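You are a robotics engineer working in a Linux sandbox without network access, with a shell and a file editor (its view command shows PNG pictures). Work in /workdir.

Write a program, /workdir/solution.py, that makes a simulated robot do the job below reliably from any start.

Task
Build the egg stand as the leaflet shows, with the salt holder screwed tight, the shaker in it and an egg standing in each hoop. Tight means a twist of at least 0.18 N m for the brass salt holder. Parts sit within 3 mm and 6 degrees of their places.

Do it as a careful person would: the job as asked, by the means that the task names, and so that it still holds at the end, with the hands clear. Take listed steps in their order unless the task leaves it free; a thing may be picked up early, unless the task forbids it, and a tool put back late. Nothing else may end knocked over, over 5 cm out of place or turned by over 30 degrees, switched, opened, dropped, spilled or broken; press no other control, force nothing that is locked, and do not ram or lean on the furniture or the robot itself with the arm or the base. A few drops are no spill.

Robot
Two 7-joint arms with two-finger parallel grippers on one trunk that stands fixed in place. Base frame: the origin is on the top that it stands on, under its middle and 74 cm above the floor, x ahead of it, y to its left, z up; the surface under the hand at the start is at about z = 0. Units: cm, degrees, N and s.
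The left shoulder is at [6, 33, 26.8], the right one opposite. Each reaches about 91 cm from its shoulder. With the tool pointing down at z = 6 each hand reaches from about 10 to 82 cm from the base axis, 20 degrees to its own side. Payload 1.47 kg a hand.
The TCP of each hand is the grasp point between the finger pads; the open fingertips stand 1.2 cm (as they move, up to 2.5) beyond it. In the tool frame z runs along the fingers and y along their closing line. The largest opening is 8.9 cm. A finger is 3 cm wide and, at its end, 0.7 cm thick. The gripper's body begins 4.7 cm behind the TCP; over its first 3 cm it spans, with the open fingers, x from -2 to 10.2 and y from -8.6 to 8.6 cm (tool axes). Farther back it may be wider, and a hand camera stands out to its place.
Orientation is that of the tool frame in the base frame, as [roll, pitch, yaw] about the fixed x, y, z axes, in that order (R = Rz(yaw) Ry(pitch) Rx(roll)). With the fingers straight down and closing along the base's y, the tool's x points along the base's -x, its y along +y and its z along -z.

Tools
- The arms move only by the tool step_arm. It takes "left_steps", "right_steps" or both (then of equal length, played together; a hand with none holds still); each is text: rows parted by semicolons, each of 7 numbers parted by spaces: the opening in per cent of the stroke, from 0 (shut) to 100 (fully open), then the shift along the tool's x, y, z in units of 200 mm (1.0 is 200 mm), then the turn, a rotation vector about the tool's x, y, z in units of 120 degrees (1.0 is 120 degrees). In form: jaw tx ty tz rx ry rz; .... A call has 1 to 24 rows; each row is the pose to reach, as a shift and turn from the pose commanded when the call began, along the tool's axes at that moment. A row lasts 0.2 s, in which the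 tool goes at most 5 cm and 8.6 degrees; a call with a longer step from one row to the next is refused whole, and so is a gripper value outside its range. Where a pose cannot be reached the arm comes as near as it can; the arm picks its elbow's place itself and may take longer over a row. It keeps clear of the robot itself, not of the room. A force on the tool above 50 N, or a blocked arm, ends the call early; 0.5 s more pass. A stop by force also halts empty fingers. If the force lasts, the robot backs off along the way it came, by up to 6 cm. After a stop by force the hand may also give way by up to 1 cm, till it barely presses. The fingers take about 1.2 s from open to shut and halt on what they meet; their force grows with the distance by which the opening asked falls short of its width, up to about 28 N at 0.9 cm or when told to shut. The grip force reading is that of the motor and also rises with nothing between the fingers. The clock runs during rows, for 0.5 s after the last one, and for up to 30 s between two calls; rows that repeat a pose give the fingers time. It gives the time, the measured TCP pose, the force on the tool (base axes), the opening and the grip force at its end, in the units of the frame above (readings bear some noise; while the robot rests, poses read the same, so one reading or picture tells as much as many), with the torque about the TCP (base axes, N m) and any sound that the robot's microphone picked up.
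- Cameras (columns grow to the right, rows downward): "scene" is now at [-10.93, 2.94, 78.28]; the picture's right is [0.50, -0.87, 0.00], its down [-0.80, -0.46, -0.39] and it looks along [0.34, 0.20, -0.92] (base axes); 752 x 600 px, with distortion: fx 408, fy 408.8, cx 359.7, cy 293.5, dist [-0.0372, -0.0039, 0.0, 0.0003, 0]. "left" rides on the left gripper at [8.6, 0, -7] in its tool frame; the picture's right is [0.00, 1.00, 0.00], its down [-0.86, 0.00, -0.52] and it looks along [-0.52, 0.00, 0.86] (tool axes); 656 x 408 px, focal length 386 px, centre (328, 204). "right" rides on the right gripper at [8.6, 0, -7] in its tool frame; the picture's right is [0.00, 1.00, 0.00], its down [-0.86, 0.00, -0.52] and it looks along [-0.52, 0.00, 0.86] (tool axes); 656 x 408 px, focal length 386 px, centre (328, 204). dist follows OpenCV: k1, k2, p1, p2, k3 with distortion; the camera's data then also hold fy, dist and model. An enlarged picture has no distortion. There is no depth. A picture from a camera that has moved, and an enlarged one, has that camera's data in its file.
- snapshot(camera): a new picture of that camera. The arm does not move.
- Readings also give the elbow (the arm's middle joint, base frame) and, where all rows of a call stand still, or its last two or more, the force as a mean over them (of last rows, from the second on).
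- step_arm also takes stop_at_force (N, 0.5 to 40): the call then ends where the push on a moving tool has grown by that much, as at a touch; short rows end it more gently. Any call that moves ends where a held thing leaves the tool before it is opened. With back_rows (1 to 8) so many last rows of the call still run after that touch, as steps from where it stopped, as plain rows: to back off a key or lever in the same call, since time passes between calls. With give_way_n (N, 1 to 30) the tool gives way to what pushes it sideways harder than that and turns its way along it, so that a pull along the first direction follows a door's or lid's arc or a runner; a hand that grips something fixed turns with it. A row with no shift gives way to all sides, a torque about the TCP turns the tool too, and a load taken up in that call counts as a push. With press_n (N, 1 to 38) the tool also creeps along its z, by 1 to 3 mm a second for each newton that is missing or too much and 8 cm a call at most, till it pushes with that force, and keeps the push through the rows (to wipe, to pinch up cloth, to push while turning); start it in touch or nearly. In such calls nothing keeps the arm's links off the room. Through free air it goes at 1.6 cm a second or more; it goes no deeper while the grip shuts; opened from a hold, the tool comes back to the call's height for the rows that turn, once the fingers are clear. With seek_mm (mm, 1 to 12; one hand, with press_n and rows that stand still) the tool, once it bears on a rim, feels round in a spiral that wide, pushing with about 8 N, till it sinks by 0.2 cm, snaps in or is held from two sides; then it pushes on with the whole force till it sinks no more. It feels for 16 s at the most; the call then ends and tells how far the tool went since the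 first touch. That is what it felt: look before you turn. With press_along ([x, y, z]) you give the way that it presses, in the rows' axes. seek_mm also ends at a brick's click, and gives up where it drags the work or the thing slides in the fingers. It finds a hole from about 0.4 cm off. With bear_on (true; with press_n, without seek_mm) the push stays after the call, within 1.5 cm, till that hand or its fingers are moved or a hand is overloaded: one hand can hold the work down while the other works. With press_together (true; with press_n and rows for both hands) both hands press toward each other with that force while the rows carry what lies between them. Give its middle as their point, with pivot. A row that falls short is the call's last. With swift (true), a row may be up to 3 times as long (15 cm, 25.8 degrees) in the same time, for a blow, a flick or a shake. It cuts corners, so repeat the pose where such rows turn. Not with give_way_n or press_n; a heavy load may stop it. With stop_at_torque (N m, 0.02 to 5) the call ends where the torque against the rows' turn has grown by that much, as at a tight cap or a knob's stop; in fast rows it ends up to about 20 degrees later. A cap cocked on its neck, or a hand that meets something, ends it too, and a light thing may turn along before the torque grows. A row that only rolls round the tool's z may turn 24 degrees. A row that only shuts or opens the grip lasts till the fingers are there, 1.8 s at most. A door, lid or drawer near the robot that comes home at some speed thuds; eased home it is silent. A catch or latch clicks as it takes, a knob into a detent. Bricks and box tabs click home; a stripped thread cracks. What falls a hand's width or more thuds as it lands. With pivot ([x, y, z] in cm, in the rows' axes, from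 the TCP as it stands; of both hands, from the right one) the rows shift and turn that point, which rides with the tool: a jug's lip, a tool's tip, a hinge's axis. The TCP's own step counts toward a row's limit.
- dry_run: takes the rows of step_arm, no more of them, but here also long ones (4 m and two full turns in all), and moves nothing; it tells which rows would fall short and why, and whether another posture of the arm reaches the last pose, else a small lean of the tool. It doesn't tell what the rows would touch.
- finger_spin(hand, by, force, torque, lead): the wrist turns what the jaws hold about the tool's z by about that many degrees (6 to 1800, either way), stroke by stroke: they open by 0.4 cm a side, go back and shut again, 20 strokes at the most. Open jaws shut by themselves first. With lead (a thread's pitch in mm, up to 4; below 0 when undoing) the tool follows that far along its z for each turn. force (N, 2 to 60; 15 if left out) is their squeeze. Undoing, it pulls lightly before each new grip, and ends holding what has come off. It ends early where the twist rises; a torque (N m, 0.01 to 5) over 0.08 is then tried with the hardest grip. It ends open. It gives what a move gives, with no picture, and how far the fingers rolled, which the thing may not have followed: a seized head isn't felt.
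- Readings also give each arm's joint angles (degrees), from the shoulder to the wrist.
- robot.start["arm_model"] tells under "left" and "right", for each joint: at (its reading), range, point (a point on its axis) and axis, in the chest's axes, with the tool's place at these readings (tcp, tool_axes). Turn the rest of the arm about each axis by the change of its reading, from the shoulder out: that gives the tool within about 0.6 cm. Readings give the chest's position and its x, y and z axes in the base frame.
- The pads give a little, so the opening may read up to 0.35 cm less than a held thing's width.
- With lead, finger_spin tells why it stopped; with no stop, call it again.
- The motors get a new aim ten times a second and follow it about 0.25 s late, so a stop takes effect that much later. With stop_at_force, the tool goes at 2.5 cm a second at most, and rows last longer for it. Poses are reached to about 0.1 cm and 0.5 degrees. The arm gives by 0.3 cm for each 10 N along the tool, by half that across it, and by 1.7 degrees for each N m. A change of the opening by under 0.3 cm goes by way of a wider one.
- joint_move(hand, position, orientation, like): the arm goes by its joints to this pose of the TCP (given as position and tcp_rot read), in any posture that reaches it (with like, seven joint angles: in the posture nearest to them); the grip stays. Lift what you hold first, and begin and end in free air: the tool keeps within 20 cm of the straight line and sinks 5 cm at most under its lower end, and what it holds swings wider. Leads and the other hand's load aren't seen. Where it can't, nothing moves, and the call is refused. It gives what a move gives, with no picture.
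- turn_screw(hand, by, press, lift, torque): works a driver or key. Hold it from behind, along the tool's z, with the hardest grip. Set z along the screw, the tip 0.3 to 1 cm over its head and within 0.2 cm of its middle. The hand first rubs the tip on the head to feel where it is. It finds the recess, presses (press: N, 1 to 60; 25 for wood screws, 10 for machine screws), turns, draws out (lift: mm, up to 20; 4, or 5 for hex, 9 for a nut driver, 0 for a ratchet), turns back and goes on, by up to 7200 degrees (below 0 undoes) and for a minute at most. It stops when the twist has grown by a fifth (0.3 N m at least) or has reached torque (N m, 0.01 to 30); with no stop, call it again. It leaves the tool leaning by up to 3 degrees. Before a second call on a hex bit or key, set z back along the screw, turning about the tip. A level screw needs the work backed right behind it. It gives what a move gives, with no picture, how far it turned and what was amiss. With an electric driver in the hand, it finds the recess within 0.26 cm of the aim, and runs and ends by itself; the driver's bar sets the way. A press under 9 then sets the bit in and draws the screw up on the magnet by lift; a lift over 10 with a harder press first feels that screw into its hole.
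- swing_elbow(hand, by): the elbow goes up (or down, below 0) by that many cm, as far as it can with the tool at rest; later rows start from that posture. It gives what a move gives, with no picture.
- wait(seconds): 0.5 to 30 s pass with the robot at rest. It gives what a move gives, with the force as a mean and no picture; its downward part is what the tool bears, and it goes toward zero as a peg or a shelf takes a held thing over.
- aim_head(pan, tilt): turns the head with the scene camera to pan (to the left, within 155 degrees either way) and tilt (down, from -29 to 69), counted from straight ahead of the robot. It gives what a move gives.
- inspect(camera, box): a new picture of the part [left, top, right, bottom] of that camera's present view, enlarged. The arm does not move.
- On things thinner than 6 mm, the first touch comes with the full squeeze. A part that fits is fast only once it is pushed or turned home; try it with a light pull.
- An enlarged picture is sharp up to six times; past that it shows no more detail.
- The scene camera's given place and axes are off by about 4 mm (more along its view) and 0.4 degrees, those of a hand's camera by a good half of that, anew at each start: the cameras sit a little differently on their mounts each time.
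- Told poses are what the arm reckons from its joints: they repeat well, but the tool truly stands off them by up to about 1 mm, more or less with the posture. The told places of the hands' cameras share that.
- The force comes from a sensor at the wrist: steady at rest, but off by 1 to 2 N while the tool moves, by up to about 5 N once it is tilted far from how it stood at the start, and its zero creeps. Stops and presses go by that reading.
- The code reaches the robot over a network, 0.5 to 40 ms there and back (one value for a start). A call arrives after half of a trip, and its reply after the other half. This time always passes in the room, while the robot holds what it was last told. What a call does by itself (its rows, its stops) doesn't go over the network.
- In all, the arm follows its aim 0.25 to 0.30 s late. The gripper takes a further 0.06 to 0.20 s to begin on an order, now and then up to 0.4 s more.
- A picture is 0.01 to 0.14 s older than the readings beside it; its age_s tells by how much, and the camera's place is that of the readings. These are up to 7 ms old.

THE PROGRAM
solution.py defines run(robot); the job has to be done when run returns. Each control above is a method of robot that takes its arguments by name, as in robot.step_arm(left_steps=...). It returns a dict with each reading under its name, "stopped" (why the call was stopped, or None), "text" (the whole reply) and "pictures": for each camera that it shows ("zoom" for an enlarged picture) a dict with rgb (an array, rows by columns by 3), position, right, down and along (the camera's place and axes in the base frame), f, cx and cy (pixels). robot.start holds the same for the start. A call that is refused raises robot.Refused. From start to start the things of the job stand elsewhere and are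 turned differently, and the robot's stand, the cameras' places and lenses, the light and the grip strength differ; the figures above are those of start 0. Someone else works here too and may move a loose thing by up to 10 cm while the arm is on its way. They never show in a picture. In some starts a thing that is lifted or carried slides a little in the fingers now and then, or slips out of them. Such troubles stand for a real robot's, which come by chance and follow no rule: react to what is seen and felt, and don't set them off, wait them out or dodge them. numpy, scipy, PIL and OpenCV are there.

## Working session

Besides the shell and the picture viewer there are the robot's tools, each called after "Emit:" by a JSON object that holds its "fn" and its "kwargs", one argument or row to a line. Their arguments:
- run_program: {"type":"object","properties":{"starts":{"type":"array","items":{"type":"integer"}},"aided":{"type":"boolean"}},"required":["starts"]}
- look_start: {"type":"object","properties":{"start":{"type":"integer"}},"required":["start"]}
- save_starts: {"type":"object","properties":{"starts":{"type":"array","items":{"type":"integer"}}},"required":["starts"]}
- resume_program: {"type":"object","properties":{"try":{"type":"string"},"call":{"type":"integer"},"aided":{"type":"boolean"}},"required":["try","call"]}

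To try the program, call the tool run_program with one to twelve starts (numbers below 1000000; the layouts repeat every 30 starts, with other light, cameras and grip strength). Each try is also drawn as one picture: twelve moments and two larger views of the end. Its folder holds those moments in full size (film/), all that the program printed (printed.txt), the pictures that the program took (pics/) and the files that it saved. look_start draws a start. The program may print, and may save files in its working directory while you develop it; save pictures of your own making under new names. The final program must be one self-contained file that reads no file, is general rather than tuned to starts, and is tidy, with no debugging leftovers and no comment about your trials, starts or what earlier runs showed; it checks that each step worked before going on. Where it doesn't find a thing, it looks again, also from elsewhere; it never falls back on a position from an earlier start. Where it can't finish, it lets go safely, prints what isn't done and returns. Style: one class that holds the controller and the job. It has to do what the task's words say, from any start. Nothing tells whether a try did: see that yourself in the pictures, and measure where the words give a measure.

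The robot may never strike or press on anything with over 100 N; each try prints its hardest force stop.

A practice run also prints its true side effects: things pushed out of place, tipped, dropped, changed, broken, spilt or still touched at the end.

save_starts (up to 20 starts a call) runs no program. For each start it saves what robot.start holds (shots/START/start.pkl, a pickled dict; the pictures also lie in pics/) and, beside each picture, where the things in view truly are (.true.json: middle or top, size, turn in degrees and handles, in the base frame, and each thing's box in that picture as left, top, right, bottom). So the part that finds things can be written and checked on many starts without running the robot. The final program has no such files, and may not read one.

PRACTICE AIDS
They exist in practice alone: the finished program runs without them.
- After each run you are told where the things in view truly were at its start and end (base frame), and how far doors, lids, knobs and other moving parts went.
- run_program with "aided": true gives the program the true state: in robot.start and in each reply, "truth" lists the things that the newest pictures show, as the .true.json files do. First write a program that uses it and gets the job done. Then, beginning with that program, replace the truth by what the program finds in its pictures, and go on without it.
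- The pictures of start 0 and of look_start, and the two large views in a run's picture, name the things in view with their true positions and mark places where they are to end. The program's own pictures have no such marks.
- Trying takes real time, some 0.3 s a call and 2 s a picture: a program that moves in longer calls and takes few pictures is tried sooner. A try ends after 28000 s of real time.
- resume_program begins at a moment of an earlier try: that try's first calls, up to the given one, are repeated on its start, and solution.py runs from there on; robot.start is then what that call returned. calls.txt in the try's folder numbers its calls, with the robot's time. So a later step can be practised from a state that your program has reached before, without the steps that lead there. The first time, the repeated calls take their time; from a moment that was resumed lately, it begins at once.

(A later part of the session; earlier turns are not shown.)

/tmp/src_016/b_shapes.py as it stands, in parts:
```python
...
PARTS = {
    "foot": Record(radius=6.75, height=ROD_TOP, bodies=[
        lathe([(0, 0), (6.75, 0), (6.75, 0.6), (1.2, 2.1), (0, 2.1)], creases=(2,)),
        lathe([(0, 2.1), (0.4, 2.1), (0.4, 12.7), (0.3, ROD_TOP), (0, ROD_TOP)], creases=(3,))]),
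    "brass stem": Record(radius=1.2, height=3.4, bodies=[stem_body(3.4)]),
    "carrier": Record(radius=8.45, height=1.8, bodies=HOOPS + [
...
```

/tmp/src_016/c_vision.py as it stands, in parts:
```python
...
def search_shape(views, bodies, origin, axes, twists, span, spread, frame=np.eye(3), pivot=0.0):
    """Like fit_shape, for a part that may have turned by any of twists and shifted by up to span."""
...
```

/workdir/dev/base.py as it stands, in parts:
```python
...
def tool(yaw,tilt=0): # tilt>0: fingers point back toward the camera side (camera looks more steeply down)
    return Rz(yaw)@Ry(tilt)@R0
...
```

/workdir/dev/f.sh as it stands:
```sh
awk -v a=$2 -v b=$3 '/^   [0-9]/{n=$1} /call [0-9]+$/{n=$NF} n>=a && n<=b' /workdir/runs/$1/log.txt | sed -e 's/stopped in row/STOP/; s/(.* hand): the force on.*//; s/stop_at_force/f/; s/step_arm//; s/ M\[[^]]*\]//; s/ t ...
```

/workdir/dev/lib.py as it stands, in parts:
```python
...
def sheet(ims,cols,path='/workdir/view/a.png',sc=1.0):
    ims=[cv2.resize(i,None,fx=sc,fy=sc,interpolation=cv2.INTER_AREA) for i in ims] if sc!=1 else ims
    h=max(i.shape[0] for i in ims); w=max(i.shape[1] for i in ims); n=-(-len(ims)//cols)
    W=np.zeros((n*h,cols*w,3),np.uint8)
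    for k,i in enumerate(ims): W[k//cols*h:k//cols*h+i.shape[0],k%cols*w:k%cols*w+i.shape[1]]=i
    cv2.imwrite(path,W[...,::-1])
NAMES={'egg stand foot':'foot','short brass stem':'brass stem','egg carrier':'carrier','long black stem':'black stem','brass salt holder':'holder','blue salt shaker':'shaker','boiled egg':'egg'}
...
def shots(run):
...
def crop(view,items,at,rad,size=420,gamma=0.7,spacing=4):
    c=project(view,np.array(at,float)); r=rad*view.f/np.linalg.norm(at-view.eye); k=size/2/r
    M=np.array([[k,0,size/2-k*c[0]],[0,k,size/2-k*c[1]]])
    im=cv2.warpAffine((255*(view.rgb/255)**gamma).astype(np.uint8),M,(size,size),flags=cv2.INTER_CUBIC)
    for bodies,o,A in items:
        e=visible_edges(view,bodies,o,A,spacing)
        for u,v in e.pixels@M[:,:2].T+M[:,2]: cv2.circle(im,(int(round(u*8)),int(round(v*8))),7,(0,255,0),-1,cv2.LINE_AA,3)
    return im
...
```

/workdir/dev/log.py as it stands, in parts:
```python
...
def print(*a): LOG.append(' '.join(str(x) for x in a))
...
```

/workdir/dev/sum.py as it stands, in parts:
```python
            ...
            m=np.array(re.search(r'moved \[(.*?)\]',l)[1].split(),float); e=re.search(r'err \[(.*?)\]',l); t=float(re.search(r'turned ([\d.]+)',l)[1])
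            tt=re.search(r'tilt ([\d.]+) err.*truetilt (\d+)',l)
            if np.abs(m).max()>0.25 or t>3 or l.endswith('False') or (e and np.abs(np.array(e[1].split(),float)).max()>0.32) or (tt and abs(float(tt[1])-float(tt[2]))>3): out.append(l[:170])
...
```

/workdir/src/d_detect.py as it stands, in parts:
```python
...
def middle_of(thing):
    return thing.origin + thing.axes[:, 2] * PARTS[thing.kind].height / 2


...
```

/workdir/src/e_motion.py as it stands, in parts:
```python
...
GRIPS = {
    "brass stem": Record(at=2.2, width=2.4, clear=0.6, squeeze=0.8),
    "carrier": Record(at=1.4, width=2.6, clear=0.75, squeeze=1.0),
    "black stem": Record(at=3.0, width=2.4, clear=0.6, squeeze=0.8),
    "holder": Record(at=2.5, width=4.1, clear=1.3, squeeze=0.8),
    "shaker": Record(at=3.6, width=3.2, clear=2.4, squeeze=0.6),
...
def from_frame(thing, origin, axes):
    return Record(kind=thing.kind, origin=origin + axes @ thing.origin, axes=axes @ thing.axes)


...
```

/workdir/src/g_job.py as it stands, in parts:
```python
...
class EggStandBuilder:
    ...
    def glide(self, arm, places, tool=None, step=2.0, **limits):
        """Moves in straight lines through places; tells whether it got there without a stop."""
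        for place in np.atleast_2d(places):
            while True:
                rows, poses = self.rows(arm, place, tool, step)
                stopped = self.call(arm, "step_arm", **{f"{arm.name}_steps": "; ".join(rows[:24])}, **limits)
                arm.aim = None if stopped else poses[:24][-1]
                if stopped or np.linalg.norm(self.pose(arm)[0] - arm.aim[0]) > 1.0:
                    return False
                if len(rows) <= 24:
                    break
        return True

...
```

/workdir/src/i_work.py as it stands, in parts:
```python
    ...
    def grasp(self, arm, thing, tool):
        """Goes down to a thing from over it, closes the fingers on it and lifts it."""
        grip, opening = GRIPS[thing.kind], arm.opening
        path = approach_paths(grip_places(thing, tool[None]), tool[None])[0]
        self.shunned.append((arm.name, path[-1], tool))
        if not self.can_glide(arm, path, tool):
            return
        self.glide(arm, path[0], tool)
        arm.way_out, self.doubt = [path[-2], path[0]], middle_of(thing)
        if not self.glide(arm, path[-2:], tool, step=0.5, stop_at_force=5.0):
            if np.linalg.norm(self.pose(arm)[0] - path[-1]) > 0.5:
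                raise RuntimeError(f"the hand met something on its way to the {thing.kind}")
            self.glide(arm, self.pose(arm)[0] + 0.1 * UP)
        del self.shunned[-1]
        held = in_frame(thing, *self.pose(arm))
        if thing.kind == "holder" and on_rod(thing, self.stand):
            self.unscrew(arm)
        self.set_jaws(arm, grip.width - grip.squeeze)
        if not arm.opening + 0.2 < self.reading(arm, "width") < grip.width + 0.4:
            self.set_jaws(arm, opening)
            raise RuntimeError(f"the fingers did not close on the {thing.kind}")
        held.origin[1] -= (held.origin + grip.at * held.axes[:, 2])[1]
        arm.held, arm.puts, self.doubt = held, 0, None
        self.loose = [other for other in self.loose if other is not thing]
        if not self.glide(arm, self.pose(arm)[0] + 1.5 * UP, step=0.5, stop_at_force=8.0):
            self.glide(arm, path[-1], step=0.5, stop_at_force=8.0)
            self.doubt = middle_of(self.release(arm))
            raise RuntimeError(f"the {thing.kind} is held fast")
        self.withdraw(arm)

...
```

Emit:
{"fn": "run_program", "kwargs": {
  "starts": [210,211,212,216,219,220,221,222,223,225,226,236],
  "aided": true
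}}

```text
start 210: the program ran to its end; ended at 871 s after 442 calls; force stops 0; side effects: none; picture: runs/022_start210/film.png
truly, at the start (base frame, cm): egg stand foot middle [24.3, 9.6, 6.5], turned -88.0 degrees; short brass stem middle [12.3, 9.5, 1.7], turned -12.0 degrees; egg carrier middle [24.4, -9.0, 0.9], turned 178.0 degrees; long black stem middle [6.5, 10.5, 2.3], turned -70.0 degrees; blue salt shaker middle [11.2, -2.1, 3.2], turned -179.0 degrees; boiled egg middle [20.5, 20.8, 2.9], turned 166.0 degrees; boiled egg middle [-1.3, 18.8, 2.9], turned 107.0 degrees; boiled egg middle [10.5, 19.4, 2.9], turned 129.0 degrees; brass salt holder middle [9.8, -12.1, 1.8], turned -61.0 degrees; egg stand leaflet middle [48.7, 18.8, 13.3], turned -91.0 degrees; pulp egg flat middle [22.0, 38.0, 0.9], turned -90.0 degrees; yellow scrap tray middle [33.0, -31.0, 1.3], turned -90.0 degrees
truly, at the end (base frame, cm): egg stand foot middle [24.3, 10.2, 6.5], turned -86.0 degrees; short brass stem middle [24.3, 10.1, 3.9], turned -27.0 degrees; egg carrier middle [24.3, 10.1, 6.5], turned 174.0 degrees; long black stem middle [24.2, 10.2, 9.7], turned -74.0 degrees; blue salt shaker middle [24.3, 10.1, 16.8], turned -146.0 degrees; boiled egg middle [21.8, 15.8, 7.7], turned 61.0 degrees; boiled egg middle [26.8, 4.5, 7.7], turned -103.0 degrees; boiled egg middle [30.5, 9.5, 7.7], turned 75.0 degrees; boiled egg middle [28.0, 15.2, 7.7], turned -42.0 degrees; boiled egg middle [20.6, 5.1, 7.7], turned 90.0 degrees; boiled egg middle [18.1, 10.8, 7.7], turned 55.0 degrees; brass salt holder middle [24.3, 10.2, 13.8], turned 13.0 degrees; peg board middle [16.0, -63.5, 1.0], turned -90.0 degrees; beer tap leaflet middle [51.9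, -66.0, 13.3], turned -90.0 degrees
The egg stand is built.

start 211: the program ran to its end; ended at 747 s after 381 calls; force stops 0; side effects: none; picture: runs/022_start211/film.png
truly, at the start (base frame, cm): egg stand foot middle [28.9, 16.0, 6.5], turned -85.0 degrees; egg carrier middle [37.5, -5.5, 0.9], turned -49.0 degrees; long black stem middle [7.5, -13.0, 2.3], turned -62.0 degrees; blue salt shaker middle [16.7, 44.4, 3.2], turned -133.0 degrees; boiled egg middle [26.9, 28.6, 2.9], turned 53.0 degrees; boiled egg middle [49.0, 42.9, 2.9], turned -109.0 degrees; boiled egg middle [22.6, 54.7, 2.9], turned -10.0 degrees; boiled egg middle [46.5, 52.6, 2.9], turned 23.0 degrees; boiled egg middle [43.2, 16.8, 2.9], turned 66.0 degrees; boiled egg middle [46.4, 25.4, 2.9], turned -52.0 degrees; brass salt holder middle [14.0, 24.2, 1.8], turned -141.0 degrees; egg stand leaflet middle [61.5, 16.2, 13.3], turned -91.0 degrees; pulp egg flat middle [32.0, 43.0, 0.9], turned -90.0 degrees; yellow scrap tray middle [43.0, -26.0, 1.3], turned -90.0 degrees
truly, at the end (base frame, cm): egg stand foot middle [28.8, 15.9, 6.5], turned -86.0 degrees; short brass stem middle [28.8, 16.0, 3.9], turned -68.0 degrees; egg carrier middle [28.8, 16.0, 6.5], turned -2.0 degrees; long black stem middle [28.9, 15.9, 9.7], turned -98.0 degrees; blue salt shaker middle [28.9, 16.0, 16.8], turned -114.0 degrees; boiled egg middle [25.9, 21.5, 7.7], turned -155.0 degrees; boiled egg middle [32.1, 21.2, 7.7], turned 175.0 degrees; boiled egg middle [25.6, 10.7, 7.7], turned -127.0 degrees; boiled egg middle [35.0, 15.7, 7.7], turned 67.0 degrees; boiled egg middle [22.6, 16.2, 7.7], turned 76.0 degrees; boiled egg middle [31.7, 10.5, 7.7], turned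 -140.0 degrees; brass salt holder middle [28.8, 15.9, 13.8], turned 22.0 degrees; peg board middle [26.0, -58.5, 1.0], turned -90.0 degrees; clear globe middle [23.0, -101.0, 4.6], turned -90.0 degrees
The egg stand is built.

start 212: the program ran to its end; ended at 665 s after 340 calls; force stops 0; side effects: none; picture: runs/022_start212/film.png
truly, at the start (base frame, cm): egg stand foot middle [35.0, 18.4, 6.5], turned -78.0 degrees; short brass stem middle [48.0, 6.8, 1.7], turned -31.0 degrees; egg carrier middle [28.5, -2.3, 0.9], turned -87.0 degrees; long black stem middle [18.2, -18.8, 2.3], turned 149.0 degrees; blue salt shaker middle [13.3, 7.3, 3.2], turned 174.0 degrees; boiled egg middle [18.4, 31.8, 2.9], turned -156.0 degrees; boiled egg middle [17.0, 18.0, 2.9], turned 64.0 degrees; boiled egg middle [36.2, 31.6, 2.9], turned 100.0 degrees; boiled egg middle [30.3, 56.8, 2.9], turned -24.0 degrees; boiled egg middle [53.0, 45.2, 2.9], turned -150.0 degrees; brass salt holder middle [27.1, -18.7, 1.8], turned -99.0 degrees; egg stand leaflet middle [61.9, 17.0, 13.3], turned -90.0 degrees; pulp egg flat middle [32.0, 43.0, 0.9], turned -90.0 degrees; yellow scrap tray middle [43.0, -26.0, 1.3], turned -90.0 degrees
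truly, at the end (base frame, cm): egg stand foot middle [35.0, 18.4, 6.5], turned -78.0 degrees; short brass stem middle [35.0, 18.4, 3.9], turned 23.0 degrees; egg carrier middle [35.0, 18.4, 6.5], turned -52.0 degrees; long black stem middle [35.1, 18.4, 9.7], turned 166.0 degrees; blue salt shaker middle [35.1, 18.4, 16.8], turned 99.0 degrees; boiled egg middle [37.3, 24.1, 7.7], turned -127.0 degrees; boiled egg middle [38.8, 13.5, 7.7], turned -156.0 degrees; boiled egg middle [28.9, 17.5, 7.7], turned 52.0 degrees; boiled egg middle [31.2, 23.3, 7.7], turned 109.0 degrees; boiled egg middle [32.7, 12.6, 7.7], turned -126.0 degrees; boiled egg middle [41.1, 19.2, 7.7], turned 154.0 degrees; brass salt holder middle [35.0, 18.4, 13.8], turned -126.0 degrees; peg board middle [26.0, -58.5, 1.0], turned -90.0 degrees; clear globe middle [23.0, -101.0, 4.6], turned -90.0 degrees
The egg stand is built.

start 216: the program ran to its end; ended at 805 s after 447 calls; force stops 0; side effects: none; picture: runs/022_start216/film.png
truly, at the start (base frame, cm): egg stand foot middle [34.2, 26.6, 6.5], turned -89.0 degrees; short brass stem middle [27.8, -4.2, 1.7], turned -73.0 degrees; egg carrier middle [39.4, 5.5, 0.9], turned 93.0 degrees; long black stem middle [26.4, 8.9, 2.3], turned -105.0 degrees; blue salt shaker middle [50.0, 53.4, 3.2], turned -104.0 degrees; boiled egg middle [23.3, 18.6, 2.9], turned 13.0 degrees; boiled egg middle [17.8, 65.3, 2.9], turned 109.0 degrees; boiled egg middle [46.4, 36.2, 2.9], turned -55.0 degrees; boiled egg middle [34.7, 41.0, 2.9], turned -54.0 degrees; boiled egg middle [33.3, 66.4, 2.9], turned 80.0 degrees; boiled egg middle [16.9, 42.7, 2.9], turned -165.0 degrees; yellow scrap tray middle [43.0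, -16.0, 1.3], turned -90.0 degrees; egg stand leaflet middle [61.9, 27.0, 13.3], turned -90.0 degrees; pulp egg flat middle [32.0, 53.0, 0.9], turned -90.0 degrees
truly, at the end (base frame, cm): egg stand foot middle [34.2, 26.6, 6.5], turned -91.0 degrees; short brass stem middle [34.3, 26.6, 3.9], turned 4.0 degrees; egg carrier middle [34.3, 26.6, 6.5], turned 80.0 degrees; long black stem middle [34.3, 26.6, 9.7], turned -168.0 degrees; blue salt shaker middle [34.3, 26.6, 16.8], turned -135.0 degrees; boiled egg middle [28.5, 24.5, 7.7], turned -10.0 degrees; boiled egg middle [39.0, 22.7, 7.7], turned -19.0 degrees; boiled egg middle [40.1, 28.8, 7.7], turned -122.0 degrees; boiled egg middle [35.3, 32.7, 7.7], turned -59.0 degrees; boiled egg middle [33.2, 20.6, 7.7], turned 81.0 degrees; boiled egg middle [29.5, 30.6, 7.7], turned 59.0 degrees; brass salt holder middle [34.2, 26.6, 13.8], turned 146.0 degrees; clear globe middle [23.0, -91.0, 4.6], turned -90.0 degrees
Setback: the shaker does not go down.
The egg stand is built.

start 219: the program ran to its end; ended at 883 s after 465 calls; force stops 0; side effects: none; picture: runs/022_start219/film.png
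truly, at the start (base frame, cm): egg stand foot middle [28.8, 13.9, 6.5], turned -18.0 degrees; short brass stem middle [6.9, -3.3, 1.7], turned -9.0 degrees; egg carrier middle [25.4, -16.4, 0.9], turned -90.0 degrees; long black stem middle [27.4, -3.9, 2.3], turned 63.0 degrees; blue salt shaker middle [20.6, 0.7, 3.2], turned 75.0 degrees; boiled egg middle [25.8, 31.6, 3.2], turned -149.0 degrees; boiled egg middle [1.8, 19.7, 2.9], turned 148.0 degrees; boiled egg middle [14.5, 14.3, 2.9], turned 92.0 degrees; boiled egg middle [41.1, 37.3, 2.9], turned 57.0 degrees; boiled egg middle [9.0, 3.0, 2.9], turned 46.0 degrees; brass salt holder middle [7.8, -21.0, 1.8], turned 127.0 degrees; egg stand leaflet middle [49.8, 8.8, 13.3], turned -91.0 degrees; pulp egg flat middle [23.1, 31.8, 0.9], turned -95.0 degrees
truly, at the end (base frame, cm): egg stand foot middle [28.8, 14.1, 6.5], turned -19.0 degrees; short brass stem middle [28.8, 14.2, 3.9], turned -23.0 degrees; egg carrier middle [28.8, 14.2, 6.5], turned -68.0 degrees; long black stem middle [28.8, 14.2, 9.7], turned 137.0 degrees; blue salt shaker middle [28.8, 14.1, 16.8], turned 108.0 degrees; boiled egg middle [22.7, 15.1, 7.7], turned -17.0 degrees; boiled egg middle [31.1, 8.4, 7.7], turned 139.0 degrees; boiled egg middle [26.5, 20.0, 7.7], turned -89.0 degrees; boiled egg middle [24.9, 9.4, 7.7], turned 64.0 degrees; boiled egg middle [34.9, 13.3, 7.7], turned -60.0 degrees; boiled egg middle [32.7, 19.1, 7.7], turned 38.0 degrees; brass salt holder middle [28.8, 14.1, 13.8], turned 124.0 degrees; peg board middle [16.0, -68.5, 1.0], turned -90.0 degrees; beer tap leaflet middle [51.9, -71.0, 13.3], turned -90.0 degrees
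Setback: the holder slipped out of the fingers.
The egg stand is built.

start 220: the program ran to its end; ended at 735 s after 397 calls; force stops 0; side effects: none; picture: runs/022_start220/film.png
truly, at the start (base frame, cm): egg stand foot middle [40.2, 27.3, 6.5], turned 102.0 degrees; short brass stem middle [23.6, 29.9, 1.7], turned -105.0 degrees; egg carrier middle [39.9, 7.2, 0.9], turned -102.0 degrees; long black stem middle [20.9, 22.1, 2.3], turned 148.0 degrees; blue salt shaker middle [21.9, 15.8, 3.2], turned 114.0 degrees; boiled egg middle [34.0, 41.0, 2.9], turned -98.0 degrees; boiled egg middle [27.6, 23.9, 2.9], turned 46.0 degrees; boiled egg middle [16.4, 33.5, 2.9], turned -145.0 degrees; boiled egg middle [10.6, 48.4, 2.9], turned -77.0 degrees; boiled egg middle [49.0, 53.3, 2.9], turned 179.0 degrees; boiled egg middle [33.7, 67.5, 2.9], turned -46.0 degrees; beer tap leaflet middle [61.9, -51.0, 13.3], turned -90.0 degrees; yellow scrap tray middle [43.0, -16.0, 1.3], turned -90.0 degrees; pulp egg flat middle [32.0, 53.0, 0.9], turned -90.0 degrees; egg stand leaflet middle [60.5, 26.8, 13.3], turned -89.0 degrees
truly, at the end (base frame, cm): egg stand foot middle [40.2, 27.3, 6.5], turned 102.0 degrees; short brass stem middle [40.3, 27.3, 3.9], turned -115.0 degrees; egg carrier middle [40.2, 27.2, 6.5], turned -143.0 degrees; long black stem middle [40.2, 27.3, 9.7], turned -162.0 degrees; blue salt shaker middle [40.3, 27.2, 16.8], turned 36.0 degrees; boiled egg middle [35.2, 23.5, 7.7], turned -76.0 degrees; boiled egg middle [34.5, 29.7, 7.7], turned 41.0 degrees; boiled egg middle [40.9, 21.1, 7.7], turned 113.0 degrees; boiled egg middle [45.9, 24.8, 7.7], turned 109.0 degrees; boiled egg middle [39.5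, 33.3, 7.7], turned 128.0 degrees; boiled egg middle [45.2, 30.9, 7.7], turned -102.0 degrees; brass salt holder middle [40.2, 27.3, 13.8], turned -120.0 degrees; clear globe middle [23.0, -91.0, 4.6], turned -90.0 degrees
The egg stand is built.

start 221: the program ran to its end; ended at 698 s after 355 calls; force stops 0; side effects: none; picture: runs/022_start221/film.png
truly, at the start (base frame, cm): egg stand foot middle [38.4, 5.2, 6.5], turned -172.0 degrees; short brass stem middle [14.3, -17.9, 1.7], turned 173.0 degrees; egg carrier middle [38.7, -16.4, 0.9], turned 59.0 degrees; long black stem middle [20.2, -2.2, 2.3], turned 25.0 degrees; blue salt shaker middle [14.1, 4.4, 3.2], turned 147.0 degrees; boiled egg middle [46.9, 41.1, 2.9], turned -27.0 degrees; boiled egg middle [9.1, 15.0, 2.9], turned 34.0 degrees; boiled egg middle [16.5, 20.5, 2.9], turned -81.0 degrees; boiled egg middle [42.1, 21.8, 2.9], turned 76.0 degrees; boiled egg middle [51.5, 32.9, 2.9], turned -133.0 degrees; boiled egg middle [31.7, 21.0, 2.9], turned 69.0 degrees; brass salt holder middle [21.8, 13.1, 1.8], turned 121.0 degrees; egg stand leaflet middle [61.9, 7.0, 13.3], turned -90.0 degrees; pulp egg flat middle [32.0, 33.0, 0.9], turned -90.0 degrees; yellow scrap tray middle [43.0, -36.0, 1.3], turned -90.0 degrees
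truly, at the end (base frame, cm): egg stand foot middle [38.3, 5.2, 6.5], turned -172.0 degrees; short brass stem middle [38.2, 5.2, 3.9], turned -166.0 degrees; egg carrier middle [38.3, 5.2, 6.5], turned 39.0 degrees; long black stem middle [38.2, 5.2, 9.7], turned 57.0 degrees; blue salt shaker middle [38.3, 5.2, 16.8], turned 82.0 degrees; boiled egg middle [33.5, 1.3, 7.7], turned -77.0 degrees; boiled egg middle [44.1, 3.0, 7.7], turned 32.0 degrees; boiled egg middle [37.4, 11.3, 7.7], turned -166.0 degrees; boiled egg middle [32.5, 7.4, 7.7], turned 26.0 degrees; boiled egg middle [39.3, -0.9, 7.7], turned 97.0 degrees; boiled egg middle [43.1, 9.1, 7.7], turned 27.0 degrees; brass salt holder middle [38.3, 5.2, 13.8], turned 72.0 degrees; peg board middle [26.0, -68.5, 1.0], turned -90.0 degrees
The egg stand is built.

start 222: the program ran to its end; ended at 713 s after 341 calls; force stops 0; side effects: none; picture: runs/022_start222/film.png
truly, at the start (base frame, cm): egg stand foot middle [36.6, -12.0, 6.5], turned -83.0 degrees; short brass stem middle [23.6, -2.9, 1.7], turned 19.0 degrees; egg carrier middle [39.7, -38.9, 0.9], turned -167.0 degrees; long black stem middle [25.7, -11.2, 2.3], turned 161.0 degrees; blue salt shaker middle [29.9, -0.9, 3.2], turned -25.0 degrees; boiled egg middle [51.8, 14.6, 2.9], turned 111.0 degrees; boiled egg middle [33.8, 25.5, 2.9], turned 59.0 degrees; boiled egg middle [7.4, 14.4, 2.9], turned 180.0 degrees; boiled egg middle [24.2, -19.8, 2.9], turned -174.0 degrees; boiled egg middle [44.0, -0.5, 2.9], turned 173.0 degrees; boiled egg middle [13.3, 0.5, 2.9], turned 8.0 degrees; brass salt holder middle [36.7, -24.9, 1.8], turned -165.0 degrees; egg stand leaflet middle [61.9, -13.0,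 13.3], turned -90.0 degrees; pulp egg flat middle [32.0, 13.0, 0.9], turned -90.0 degrees; yellow scrap tray middle [43.0, -56.0, 1.3], turned -90.0 degrees; worn brown seal middle [33.0, -59.0, 0.4], turned -90.0 degrees
truly, at the end (base frame, cm): egg stand foot middle [36.5, -12.0, 6.5], turned -82.0 degrees; short brass stem middle [36.5, -12.0, 3.9], turned 11.0 degrees; egg carrier middle [36.4, -12.0, 6.5], turned -121.0 degrees; long black stem middle [36.5, -12.0, 9.7], turned 158.0 degrees; blue salt shaker middle [36.5, -12.1, 16.8], turned 8.0 degrees; boiled egg middle [33.4, -6.6, 7.7], turned 17.0 degrees; boiled egg middle [42.6, -12.1, 7.7], turned 99.0 degrees; boiled egg middle [39.4, -17.4, 7.7], turned -178.0 degrees; boiled egg middle [30.2, -11.9, 7.7], turned 161.0 degrees; boiled egg middle [33.2, -17.3, 7.7], turned 156.0 degrees; boiled egg middle [39.6, -6.7, 7.7], turned 81.0 degrees; brass salt holder middle [36.5, -12.0, 13.8], turned 155.0 degrees; peg board middle [26.0, -88.5, 1.0], turned -90.0 degrees; new red seal middle [25.0, -59.0, 0.4], turned -90.0 degrees; worn brown seal middle [33.0, -59.0, 0.4], turned -90.0 degrees
The egg stand is built.

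start 223: the program ran to its end; ended at 710 s after 362 calls; force stops 0; side effects: none; picture: runs/022_start223/film.png
truly, at the start (base frame, cm): egg stand foot middle [33.6, 27.8, 6.5], turned 82.0 degrees; short brass stem middle [35.0, -11.6, 1.7], turned 125.0 degrees; egg carrier middle [31.3, 5.2, 0.9], turned -18.0 degrees; long black stem middle [14.5, 20.0, 2.3], turned -129.0 degrees; boiled egg middle [20.5, 31.5, 2.9], turned 94.0 degrees; boiled egg middle [47.2, 38.9, 2.9], turned -179.0 degrees; boiled egg middle [28.8, 39.9, 2.9], turned -20.0 degrees; boiled egg middle [58.4, 38.7, 2.9], turned 133.0 degrees; boiled egg middle [51.6, 57.1, 2.9], turned -29.0 degrees; brass salt holder middle [14.7, 6.1, 1.8], turned -88.0 degrees; egg stand leaflet middle [58.2, 11.7, 13.3], turned -94.0 degrees; pulp egg flat middle [32.0, 48.0, 0.9], turned -90.0 degrees; yellow scrap tray middle [43.0, -21.0, 1.3], turned -90.0 degrees; worn brown seal middle [33.0, -24.0, 0.4], turned -90.0 degrees; new red seal middle [25.0, -24.0, 0.4], turned -90.0 degrees
truly, at the end (base frame, cm): egg stand foot middle [33.6, 27.7, 6.5], turned 82.0 degrees; short brass stem middle [33.6, 27.8, 3.9], turned -112.0 degrees; egg carrier middle [33.6, 27.7, 6.5], turned 37.0 degrees; long black stem middle [33.6, 27.7, 9.7], turned -174.0 degrees; blue salt shaker middle [33.5, 27.7, 16.8], turned 38.0 degrees; boiled egg middle [28.7, 23.9, 7.7], turned 2.0 degrees; boiled egg middle [38.6, 31.4, 7.7], turned 94.0 degrees; boiled egg middle [27.9, 30.1, 7.7], turned -106.0 degrees; boiled egg middle [32.8, 33.8, 7.7], turned 30.0 degrees; boiled egg middle [34.4, 21.5, 7.7], turned 14.0 degrees; boiled egg middle [39.3, 25.3, 7.7], turned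 176.0 degrees; brass salt holder middle [33.6, 27.7, 13.8], turned -73.0 degrees; clear globe middle [23.0, -96.0, 4.6], turned -90.0 degrees
The egg stand is built.

start 225: the program ran to its end; ended at 735 s after 367 calls; force stops 0; side effects: none; picture: runs/022_start225/film.png
truly, at the start (base frame, cm): egg stand foot middle [31.8, -15.8, 6.5], turned 49.0 degrees; short brass stem middle [10.0, -54.6, 1.7], turned 72.0 degrees; egg carrier middle [35.6, -44.3, 0.9], turned 14.0 degrees; long black stem middle [19.1, -17.3, 2.3], turned 146.0 degrees; blue salt shaker middle [47.8, 11.6, 3.2], turned -151.0 degrees; boiled egg middle [8.2, 9.3, 2.9], turned 1.0 degrees; boiled egg middle [0.5, -8.9, 2.9], turned 75.0 degrees; boiled egg middle [17.5, 20.7, 2.9], turned 171.0 degrees; boiled egg middle [8.9, -18.8, 2.9], turned 11.0 degrees; boiled egg middle [30.5, 18.4, 2.9], turned 53.0 degrees; boiled egg middle [42.2, 0.4, 2.9], turned 57.0 degrees; brass salt holder middle [31.7, -30.5, 1.8], turned -81.0 degrees; worn brown seal middle [28.0, -64.0, 0.4], turned -90.0 degrees; new red seal middle [20.0, -64.0, 0.4], turned -90.0 degrees; yellow scrap tray middle [38.0, -61.0, 1.3], turned -90.0 degrees; pulp egg flat middle [27.0, 8.0, 0.9], turned -90.0 degrees
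truly, at the end (base frame, cm): egg stand foot middle [31.7, -15.9, 6.5], turned 48.0 degrees; short brass stem middle [31.7, -15.9, 3.9], turned 162.0 degrees; egg carrier middle [31.7, -16.0, 6.5], turned 57.0 degrees; long black stem middle [31.7, -16.0, 9.7], turned 171.0 degrees; blue salt shaker middle [31.7, -16.0, 16.8], turned -178.0 degrees; boiled egg middle [34.6, -21.5, 7.7], turned -57.0 degrees; boiled egg middle [28.8, -10.5, 7.7], turned -151.0 degrees; boiled egg middle [37.9, -16.3, 7.7], turned 164.0 degrees; boiled egg middle [28.3, -21.2, 7.7], turned -119.0 degrees; boiled egg middle [35.0, -10.8, 7.7], turned 97.0 degrees; boiled egg middle [25.5, -15.7, 7.7], turned -8.0 degrees; brass salt holder middle [31.7, -15.9, 13.8], turned -144.0 degrees; new red seal middle [20.0, -64.0, 0.4], turned -90.0 degrees; worn brown seal middle [28.0, -64.0, 0.4], turned -90.0 degrees; peg board middle [21.0, -93.5, 1.0], turned -90.0 degrees; yellow scrap tray middle [38.0, -61.0, 1.3], turned -90.0 degrees
The egg stand is built.

start 226: the program ran to its end; ended at 740 s after 386 calls; force stops 0; side effects: none; picture: runs/022_start226/film.png
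truly, at the start (base frame, cm): egg stand foot middle [37.9, 5.1, 6.5], turned 0.0 degrees; short brass stem middle [13.6, 5.9, 1.7], turned -149.0 degrees; egg carrier middle [35.4, -15.7, 0.9], turned 123.0 degrees; long black stem middle [25.1, -35.1, 2.3], turned -35.0 degrees; blue salt shaker middle [12.8, 11.1, 3.2], turned 10.0 degrees; boiled egg middle [36.7, 39.8, 2.9], turned 129.0 degrees; boiled egg middle [25.2, 19.6, 3.5], turned -90.0 degrees; boiled egg middle [16.2, -4.1, 2.9], turned -110.0 degrees; boiled egg middle [46.4, 18.0, 2.9], turned -137.0 degrees; boiled egg middle [52.8, 25.6, 2.9], turned 111.0 degrees; boiled egg middle [10.2, 19.4, 2.9], turned 130.0 degrees; brass salt holder middle [8.2, -21.8, 1.8], turned -178.0 degrees; egg stand leaflet middle [61.2, -3.5, 13.3], turned -92.0 degrees; pulp egg flat middle [32.0, 23.0, 0.9], turned -90.0 degrees; yellow scrap tray middle [43.0, -46.0, 1.3], turned -90.0 degrees
truly, at the end (base frame, cm): egg stand foot middle [37.9, 5.1, 6.5], turned 2.0 degrees; short brass stem middle [37.9, 5.1, 3.9], turned -96.0 degrees; egg carrier middle [37.9, 5.0, 6.5], turned 122.0 degrees; long black stem middle [37.9, 5.1, 9.7], turned -57.0 degrees; blue salt shaker middle [37.9, 5.1, 16.8], turned 10.0 degrees; boiled egg middle [41.2, -0.2, 7.7], turned -126.0 degrees; boiled egg middle [44.1, 5.2, 7.7], turned 11.0 degrees; boiled egg middle [35.0, -0.4, 7.7], turned -142.0 degrees; boiled egg middle [34.6, 10.3, 7.7], turned -101.0 degrees; boiled egg middle [31.8, 4.8, 7.7], turned 47.0 degrees; boiled egg middle [40.8, 10.5, 7.7], turned 150.0 degrees; brass salt holder middle [37.9, 5.1, 13.8], turned -92.0 degrees; peg board middle [26.0, -78.5, 1.0], turned -90.0 degrees
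The egg stand is built.

start 236: the program ran to its end; ended at 768 s after 394 calls; force stops 0; side effects: none; picture: runs/022_start236/film.png
truly, at the start (base frame, cm): egg stand foot middle [39.2, 4.1, 6.5], turned -177.0 degrees; short brass stem middle [9.2, 3.6, 1.7], turned -59.0 degrees; egg carrier middle [34.3, -16.8, 0.9], turned -54.0 degrees; long black stem middle [20.8, 4.5, 2.3], turned -151.0 degrees; blue salt shaker middle [22.4, -0.8, 3.2], turned 103.0 degrees; boiled egg middle [25.3, 19.7, 2.9], turned -65.0 degrees; boiled egg middle [47.5, 43.0, 2.9], turned -53.0 degrees; boiled egg middle [22.2, 10.9, 2.9], turned 77.0 degrees; boiled egg middle [31.5, 33.5, 3.2], turned 52.0 degrees; boiled egg middle [42.4, 15.9, 2.9], turned 20.0 degrees; boiled egg middle [11.0, 11.9, 2.9], turned 65.0 degrees; brass salt holder middle [12.9, -18.6, 1.8], turned 127.0 degrees; egg stand leaflet middle [61.9, 7.0, 13.3], turned -90.0 degrees; pulp egg flat middle [28.1, 34.3, 0.9], turned -95.0 degrees; yellow scrap tray middle [43.0, -36.0, 1.3], turned -90.0 degrees
truly, at the end (base frame, cm): egg stand foot middle [39.2, 4.1, 6.5], turned -176.0 degrees; short brass stem middle [39.2, 4.1, 3.9], turned -97.0 degrees; egg carrier middle [39.2, 4.1, 6.5], turned -66.0 degrees; long black stem middle [39.2, 4.1, 9.7], turned -149.0 degrees; blue salt shaker middle [39.2, 4.0, 16.8], turned 99.0 degrees; boiled egg middle [35.6, -0.9, 7.7], turned -67.0 degrees; boiled egg middle [41.8, -1.5, 7.7], turned -126.0 degrees; boiled egg middle [36.7, 9.8, 7.7], turned 117.0 degrees; boiled egg middle [33.1, 4.7, 7.7], turned -128.0 degrees; boiled egg middle [45.4, 3.5, 7.7], turned 17.0 degrees; boiled egg middle [42.9, 9.1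, 7.7], turned 129.0 degrees; brass salt holder middle [39.2, 4.1, 13.8], turned -156.0 degrees; peg board middle [26.0, -68.5, 1.0], turned -90.0 degrees
The egg stand is built.
```

```bash
cd /workdir && N=0 python3 dev/sum.py 022 | cut -c1-120; for s in 210 211 212 216 219 220 221 222 223 225 226 236; do echo -n "$s: "; grep -A1 "press_n" runs/022_start$s/log.txt | sed -e "s/stopped in.*/STOP/; s/{.*}//; s/step_arm//; s/ M\[[^]]*\]//; s/ w[0-9.]* g[0-9.]*//; s/^ *[0-9]* t[0-9]*//" | tr '\n' ' ' | tr -s ' '; echo; done
```

```text
== 022_start210 end t 870.9 cpu 138.985362762 roll 1345.0 tilts [3, 0, 1, 4, 2, 2] other 0 noway 3
== 022_start211 end t 746.6 cpu 87.367603531 roll 1330.0 tilts [1, 3, 0, 1, 3, 3] other 0 noway 0
== 022_start212 end t 664.5 cpu 76.127270236 roll 1338.0 tilts [1, 0, 1, 2, 0, 2] other 0 noway 0
== 022_start216 end t 805.5 cpu 98.960510334 roll 1329.0 tilts [3, 0, 1, 2, 3, 2] other 0 noway 0
== 022_start219 end t 883.2 cpu 108.862046756 roll 1345.0 tilts [0, 0, 3, 2, 0, 0] other 0 noway 0
== 022_start220 end t 735.4 cpu 92.799961706 roll 1331.0 tilts [4, 0, 2, 3, 3, 1] other 0 noway 0
== 022_start221 end t 698.2 cpu 77.292867987 roll 1352.0 tilts [0, 1, 0, 1, 1, 1] other 0 noway 0
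== 022_start222 end t 712.7 cpu 74.114653904 roll 1347.0 tilts [1, 0, 2, 2, 2, 1] other 0 noway 0
== 022_start223 end t 710.0 cpu 88.988466842 roll 1343.0 tilts [0, 1, 0, 4, 1, 3] other 0 noway 0
== 022_start225 end t 735.1 cpu 89.760182007 roll 1340.0 tilts [2, 1, 1, 0, 1, 0] other 0 noway 0
== 022_start226 end t 740.4 cpu 85.515883338 roll 1353.0 tilts [2, 1, 1, 1, 5, 1] other 0 noway 0
== 022_start236 end t 768.0 cpu 86.052574863 roll 1338.0 tilts [0, 1, 0, 3, 0, 1] other 0 noway 0
210:  l p[24.3, 9.58, 16.39] F[-5.6, -6.6, 4.1] l p[24.33, 9.63, 16.43] F[-2.8, -6.2, -3.1] 
211:  r p[28.72, 15.99, 16.28] F[-1.0, -3.7, 3.7] r p[28.72, 15.99, 16.28] F[0.6, 0.6, -2.8] 
212:  l p[35.0, 18.44, 16.4] F[-2.5, 4.5, 2.4] l p[35.0, 18.44, 16.4] F[1.8, 1.9, -6.8] 
216:  r p[34.17, 26.65, 16.38] F[-3.9, 0.9, 2.7] r p[34.17, 26.65, 16.38] F[-2.2, 3.9, -2.8] 
219:  l p[28.91, 13.89, 16.31] F[-1.0, 3.1, 1.9] l p[28.91, 13.89, 16.31] F[0.1, 0.9, -0.3] STOP 
220:  r p[40.13, 27.25, 16.35] F[1.1, 1.1, 2.8] r p[40.13, 27.25, 16.35] F[2.6, 3.3, -1.6] 
221:  r p[38.3, 5.21, 16.28] F[-1.5, 0.6, 3.0] r p[38.29, 5.2, 16.29] F[1.2, 4.6, -3.6] 
222:  l p[36.5, -12.06, 16.31] F[1.1, -3.9, 2.7] l p[36.5, -12.05, 16.31] F[0.9, -4.7, -1.5] 
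223:  r p[33.58, 27.7, 16.33] F[-2.4, -2.6, 2.9] r p[33.58, 27.71, 16.33] F[-2.7, -1.1, -6.4] 
225:  l p[31.84, -15.69, 16.3] F[2.8, 2.0, 1.4] l p[31.83, -15.69, 16.3] F[4.0, -0.3, -3.6] 
226:  l p[38.08, 4.95, 16.29] F[-4.8, 7.5, 3.4] l p[38.06, 4.94, 16.3] F[-1.3, 4.7, -4.7] 
236:  l p[39.2, 4.05, 16.5] F[-5.4, 4.6, 2.1] l p[39.2, 4.06, 16.5] F[-2.1, 2.3, -6.6] 
```

```bash
cd /workdir && awk '/PICK shaker/{c++} c==1' runs/022_start216/log.txt | sed -e 's/stopped in row/STOP/; s/(.* hand): the force on.*//; s/stop_at_force/f/; s/step_arm//; s/ M\[[^]]*\]//; s/ truetilt/ tt/; s/ w[0-9.]* g[0-9.]*//' | tr -s ' ' | cut -c1-120 | sed -n '9,40p'
```

```text
 174 t406 l p[50.05, 53.26, 13.08] F[0.0, 0.1, -0.4] 
CARRY [34.33 26.59 13.7 ] tilt 0 yaw -55 call 175
grip shaker [32.96 28.42 21.13] tilt 0.1 err [ 0.16 -0.08 1.43] tt 2 moved [0. 0. 0.] turned 0.0 False
CARRY [30. 0. 0.] table tilt 0 yaw -114 call 178
grip shaker [31.21 2.52 10.15] tilt 0.2 err [ 0.01 -0.18 1.45] tt 2 moved [0. 0. 0.] turned 0.0 False
 180 t413 l {'f': 6.0} p[30.01, 0.05, 12.09] F[0.3, 0.0, -0.1] 
 181 t416 l {'f': 5.0} p[30.05, -0.0, 6.63] F[0.4, -0.4, 1.4] 
grip shaker [30.04 -0.03 4.69] tilt 0.2 err [-0.06 -0.23 1.49] tt 2 moved [0. 0. 0.] turned 0.0 False
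 183 t417 l {'f': 5.0} p[30.03, 0.02, 6.63] F[0.63, -0.59, 1.69] 
 184 t418 wait l {'seconds': 0.5} p[30.03, 0.02, 6.63] F[0.63, -0.56, 1.94] 
 185 t419 l {'f': 2.0} p[30.02, 0.03, 6.63] F[0.1, 0.0, 1.3] STOP 3 
 186 t420 wait l {'seconds': 0.5} p[30.03, 0.02, 6.63] F[0.0, 0.15, 1.04] 
grip shaker [30.01 -0.01 4.69] tilt 0.3 err [ 0.01 -0.21 1.49] tt 2 moved [0. 0. 0.] turned 0.0 False
 188 t421 l {'f': 10.0} p[29.96, 0.1, 6.7] F[0.3, 0.0, -0.4] 
 189 t422 l {'f': 2.5} p[29.96, 0.1, 6.63] F[0.0, 0.2, 0.2] STOP 3 
 190 t423 wait l {'seconds': 0.5} p[29.97, 0.09, 6.63] F[0.0, 0.06, 0.17] 
grip shaker [29.97 0.07 4.69] tilt 0.3 err [-0.03 -0.23 1.49] tt 2 moved [0. 0. 0.] turned 0.0 False
 192 t424 l {'f': 10.0} p[29.8, 0.15, 6.7] F[0.2, -0.1, -0.3] 
 193 t426 l {'f': 3.0} p[29.86, 0.17, 6.62] F[0.3, 0.1, 0.3] STOP 3 
 194 t427 wait l {'seconds': 0.5} p[29.85, 0.17, 6.62] F[0.32, 0.11, 0.23] 
grip shaker [29.85 0.15 4.68] tilt 0.3 err [-0.05 -0.25 1.48] tt 2 moved [0. 0. 0.] turned 0.0 False
 196 t428 l {'f': 10.0} p[29.78, 0.24, 6.71] F[0.1, 0.1, -0.5] 
 197 t429 l {'f': 3.5} p[29.82, 0.23, 6.62] F[0.2, -0.1, 0.3] STOP 3 
 198 t430 wait l {'seconds': 0.5} p[29.82, 0.23, 6.62] F[0.19, -0.19, 0.28] 
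grip shaker [29.8 0.2 4.68] tilt 0.2 err [ 0. -0.2 1.48] tt 2 moved [0. 0. 0.] turned 0.0 False
 200 t431 l {'f': 10.0} p[29.76, 0.33, 6.71] F[0.0, 0.0, -0.3] 
 201 t432 l {'f': 4.0} p[29.77, 0.31, 6.62] F[0.0, 0.1, 0.2] STOP 3 
 202 t433 wait l {'seconds': 0.5} p[29.77, 0.31, 6.62] F[-0.01, 0.08, 0.2] 
grip shaker [29.75 0.28 4.68] tilt 0.2 err [-0.05 -0.22 1.48] tt 2 moved [0. 0. 0.] turned 0.0 False
 204 t435 l {'f': 10.0} p[29.69, 0.38, 6.68] F[0.3, -0.2, -0.3] 
 205 t436 l {'f': 4.5} p[29.71, 0.33, 6.62] F[0.4, -0.1, 0.8] STOP 5 
 206 t437 wait l {'seconds': 0.5} p[29.66, 0.43, 6.63] F[0.3, -0.18, 0.48] 
```

```bash
cd /workdir && F="sed -e s/stopped.in.row/STOP/;s/(.*.hand):.the.force.on.*//;s/stop_at_force/f/;s/step_arm//;s/.M\[[^]]*\]//;s/.truetilt/.tt/"; awk '/PICK shaker/{c++} c==1' runs/022_start216/log.txt | $F | tr -s ' ' | cut -c1-125 | sed -n '3,8p;41,58p'; grep "^stand" runs/022_start210/log.txt | awk '{print $3,$4,$5,$6}' | tr '\n' ';' | cut -c1-500
```

```text
sight True shaker [50.04 53.23 3.18] tilt 0.0 err [ 0.04 -0.17 -0.02].tt 0 sup 0.99 score 0.98
 169 t396 l p[49.97, 53.3, 13.06] F[0.3, 0.1, 0.1] w4.81 g0.0 
 170 t399 l {'f': 5.0} p[50.03, 53.26, 6.58] F[0.0, 0.1, 0.3] w4.81 g0.1 
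 171 t400 l {'f': 5.0} p[49.99, 53.19, 5.12] F[0.2, 0.0, 0.2] w4.81 g0.1 
 172 t402 l p[50.08, 53.28, 5.12] F[0.13, -0.04, 0.47] w3.19 g15.9 
 173 t404 l {'f': 8.0} p[50.07, 53.28, 6.62] F[-0.1, 0.0, 0.3] w3.15 g16.5 
grip shaker [29.66 0.41 4.69] tilt 0.3 err [-0.04 -0.19 1.49].tt 2 moved [0. 0. 0.] turned 0.0 False
 208 t438 l {'f': 10.0} p[29.67, 0.43, 6.68] F[0.4, -0.1, -0.4] w3.15 g16.1 
Setback: the shaker does not go down.
 209 t439 l p[30.06, 0.13, 12.07] F[0.0, 0.0, -0.4] w3.15 g16.1 
 210 t440 l p[31.21, 2.59, 14.01] F[0.4, -0.2, -0.5] w3.15 g15.8 
CARRY [34.33 26.59 13.7 ] tilt 0 yaw -55 call 212
grip shaker [32.45 29.22 20.32] tilt 0.5 err [-0.35 0.62 0.72].tt 2 moved [0.87 0.01 0.82] turned 0.3 True
stand foot [34.36 26.47 6.44] tilt 0.0 err [ 0.16 -0.13 -0.06].tt 0 yaw 20.4 True [('egg stand', 0, -91.0), ('egg carri', 0, 
 214 t445 l {'f': 6.0} p[34.87, 25.79, 23.91] F[0.3, 0.1, -0.1] w3.15 g16.1 
 215 t447 l {'f': 5.0} p[34.84, 25.77, 22.22] F[-0.2, -0.6, 2.7] w3.15 g16.9 
grip shaker [34.27 26.78 19.45] tilt 0.6 err [-0.43 0.88 0.65].tt 2 moved [0.31 0.1 0.02] turned 0.7 True
 217 t448 l {'f': 5.0} p[34.93, 25.57, 22.19] F[-0.4, 1.3, 2.9] w3.15 g16.1 
 218 t449 wait l {'seconds': 0.5} p[34.93, 25.55, 22.19] F[-0.41, 1.15, 2.92] w3.15 g16.1 
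 219 t450 l {'f': 6.0} p[34.93, 25.54, 22.2] F[-0.7, -0.2, 1.8] w3.15 g16.4 STOP 3 
 220 t451 wait l {'seconds': 0.5} p[34.95, 25.54, 22.2] F[-0.5, -0.01, 1.3] w3.15 g16.8 
grip shaker [34.36 26.42 19.31] tilt 15.4 err [-0.44 0.72 0.51].tt 2 moved [-0.08 -0.1 0.11] turned 15.4 True
 222 t454 l {'f': 10.0} p[34.41, 26.1, 22.54] F[0.5, -0.3, -0.2] w3.15 g16.1 
 223 t455 l {'f': 7.5} p[34.48, 26.1, 22.16] F[0.2, -0.1, 0.2] w3.15 g16.0 STOP 4 
[24.29 9.61 6.45] tilt;[24.27 9.58 6.42] tilt;[24.32 9.53 6.4 ];[24.32 9.55 6.44] tilt;[24.32 9.57 6.46] tilt;[24.31 9.56 6.45] tilt;[24.43 9.66 6.47] tilt;[24.41 10.13 6.53] tilt;[24.42 10.15 6.48] tilt;[24.47 10.15 6.47] tilt;[24.36 10.07 6.45] tilt;[24.35 10.13 6.48] tilt;[24.29 10.13 6.38] tilt;[24.29 10.11 6.36] tilt;[24.19 10.21 6.43] tilt;[24.2 10.24 6.41] tilt;[24.47 10.06 6.45] tilt;[24.46 10.05 6.43] tilt;[24.45 10.13 6.43] tilt;[24.48 10.12 6.45] tilt;[24.42 10.22 6.42] tilt;[24.44 10
```

```bash
cd /workdir && rm -f view/a.png; F="sed -e s/stopped.in.row/STOP/;s/(.*.hand):.the.force.on.*//;s/stop_at_force/f/;s/step_arm//;s/.M\[[^]]*\]//;s/.truetilt/.tt/"; awk '/PICK shaker/{c++} c==1' runs/022_start216/log.txt | $F | tr -s ' ' | cut -c1-125 | sed -n '59,75p' | grep -v wait; cat > /tmp/t.py <<'EOF'
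exec(open('/workdir/dev/lib.py').read())
ims=[]
for v in shots('022_start216'):
    if v.d.n in (176,179,182,213) and v.d.held is not None:
        held=from_frame(v.d.held,v.tcp,v.tool); k='shaker'
        t=min([t for t in v.d.truth if NAMES.get(t['name'])==k],key=lambda t:np.linalg.norm(middle_of(held)-t['centre']))
        bodies,at=PARTS[k].bodies,GRIPS[k].at
        out=[]
        for span in (1.0,2.0):
            s=search_shape([v],bodies,held.origin,held.axes,[np.zeros(3)],span,[0.4,0.15,0.4,0.7,2,0],v.tool,at)
            out.append(s); print(v.d.n,span,round(s[2],2),v.tool.T@(middle_of(Record(kind=k,origin=s[0],axes=s[1]))-t['centre']))
        for dz in (0.8,1.6):
            s=search_shape([v],bodies,held.origin+dz*v.tool[:,2],held.axes,[np.zeros(3)],1.0,[0.4,0.15,0.4,0.7,2,0],v.tool,at)
            print('   dz',dz,round(s[2],2),v.tool.T@(middle_of(Record(kind=k,origin=s[0],axes=s[1]))-t['centre']))
        ims+=[crop(v,[(bodies,held.origin,held.axes)],middle_of(held),5.0,size=300)]
sheet(ims[:4],4)
EOF
python3 /tmp/t.py
```

```text
grip shaker [34.9 25.36 18.85] tilt 13.7 err [ 0. -0.14 0.05].tt 14 moved [-1. -0.12 0.52] turned 13.6 True
 226 t458 l {'f': 10.0} p[34.42, 26.3, 22.45] F[0.2, 0.0, -0.4] w3.15 g16.4 
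 227 t459 l {'f': 9.0} p[34.36, 26.35, 20.82] F[-0.3, 1.5, -0.4] w3.15 g15.6 
 228 t461 l {'f': 2.0} p[34.37, 26.38, 20.44] F[0.2, 0.4, -0.3] w3.15 g15.9 STOP 8 
 229 t463 l p[34.37, 26.38, 20.43] F[0.1, 0.11, 0.18] w3.88 g0.1 
 230 t464 l p[34.89, 25.71, 24.02] F[0.0, -0.1, 0.6] w3.88 g0.1 
 231 t464 l p[32.95, 28.5, 25.14] F[0.2, 0.0, 0.2] w3.88 g0.0 
stand foot [34.34 26.51 6.44] tilt 0.0 err [ 0.14 -0.09 -0.06].tt 0 yaw 20.3 True [('egg stand', 0, -91.0), ('egg carri', 0, 
review 1 shaker [34.34 26.47 16.84] tilt 0.2 err [ 0.04 -0.13 0.04].tt 0 sup 0.97 score 0.86
PICK egg [23.38 18.42 -0.01] right cost 2.2 tilt 15 yaw -91 q [ 70. 11. 0. 128. 11. 28. -28.] cpu 2.5 call 232
 235 t473 r p[21.06, -74.95, 40.01] F[-0.67, 0.1, 0.07] w6.0 g0.0 
sight True egg [23.22 18.53 2.82] tilt 0.0 err [-0.08 -0.07 -0.08].tt 0 sup 0.81 score 0.86
 242 t484 r p[23.15, 16.45, 11.95] F[-0.3, -0.4, 0.1] w6.0 g0.0 
 243 t487 r {'f': 5.0} p[23.25, 18.18, 5.41] F[-0.4, -0.2, 0.5] w6.0 g0.0 
 244 t488 r {'f': 5.0} p[23.24, 18.16, 3.94] F[-0.3, -0.5, 0.2] w6.0 g0.0 
 245 t490 r p[23.24, 18.16, 3.95] F[-0.31, -0.45, 0.63] w4.35 g9.0 
176 1.0 0.37 [ 0.762  0.102 -0.653]
176 2.0 0.56 [-1.579  0.102 -2.856]
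   dz 0.8 0.72 [-0.154  0.042  0.056]
   dz 1.6 0.73 [-0.169  0.042  0.071]
179 1.0 0.39 [-0.294  0.034 -1.697]
179 2.0 0.15 [-1.179  0.165 -2.458]
   dz 0.8 0.94 [-0.163  0.089  0.075]
   dz 1.6 0.92 [-0.179  0.086  0.095]
182 1.0 0.32 [-0.914  0.183 -1.86 ]
182 2.0 0.21 [-1.173  0.266 -2.43 ]
   dz 0.8 0.89 [-0.213  0.072  0.011]
   dz 1.6 0.9 [-0.231  0.07   0.033]
213 1.0 0.41 [ 0.71   0.07  -0.713]
213 2.0 0.55 [-1.577  0.078 -2.957]
   dz 0.8 0.73 [-0.168  0.008 -0.027]
   dz 1.6 0.73 [-0.188  0.01  -0.007]
```

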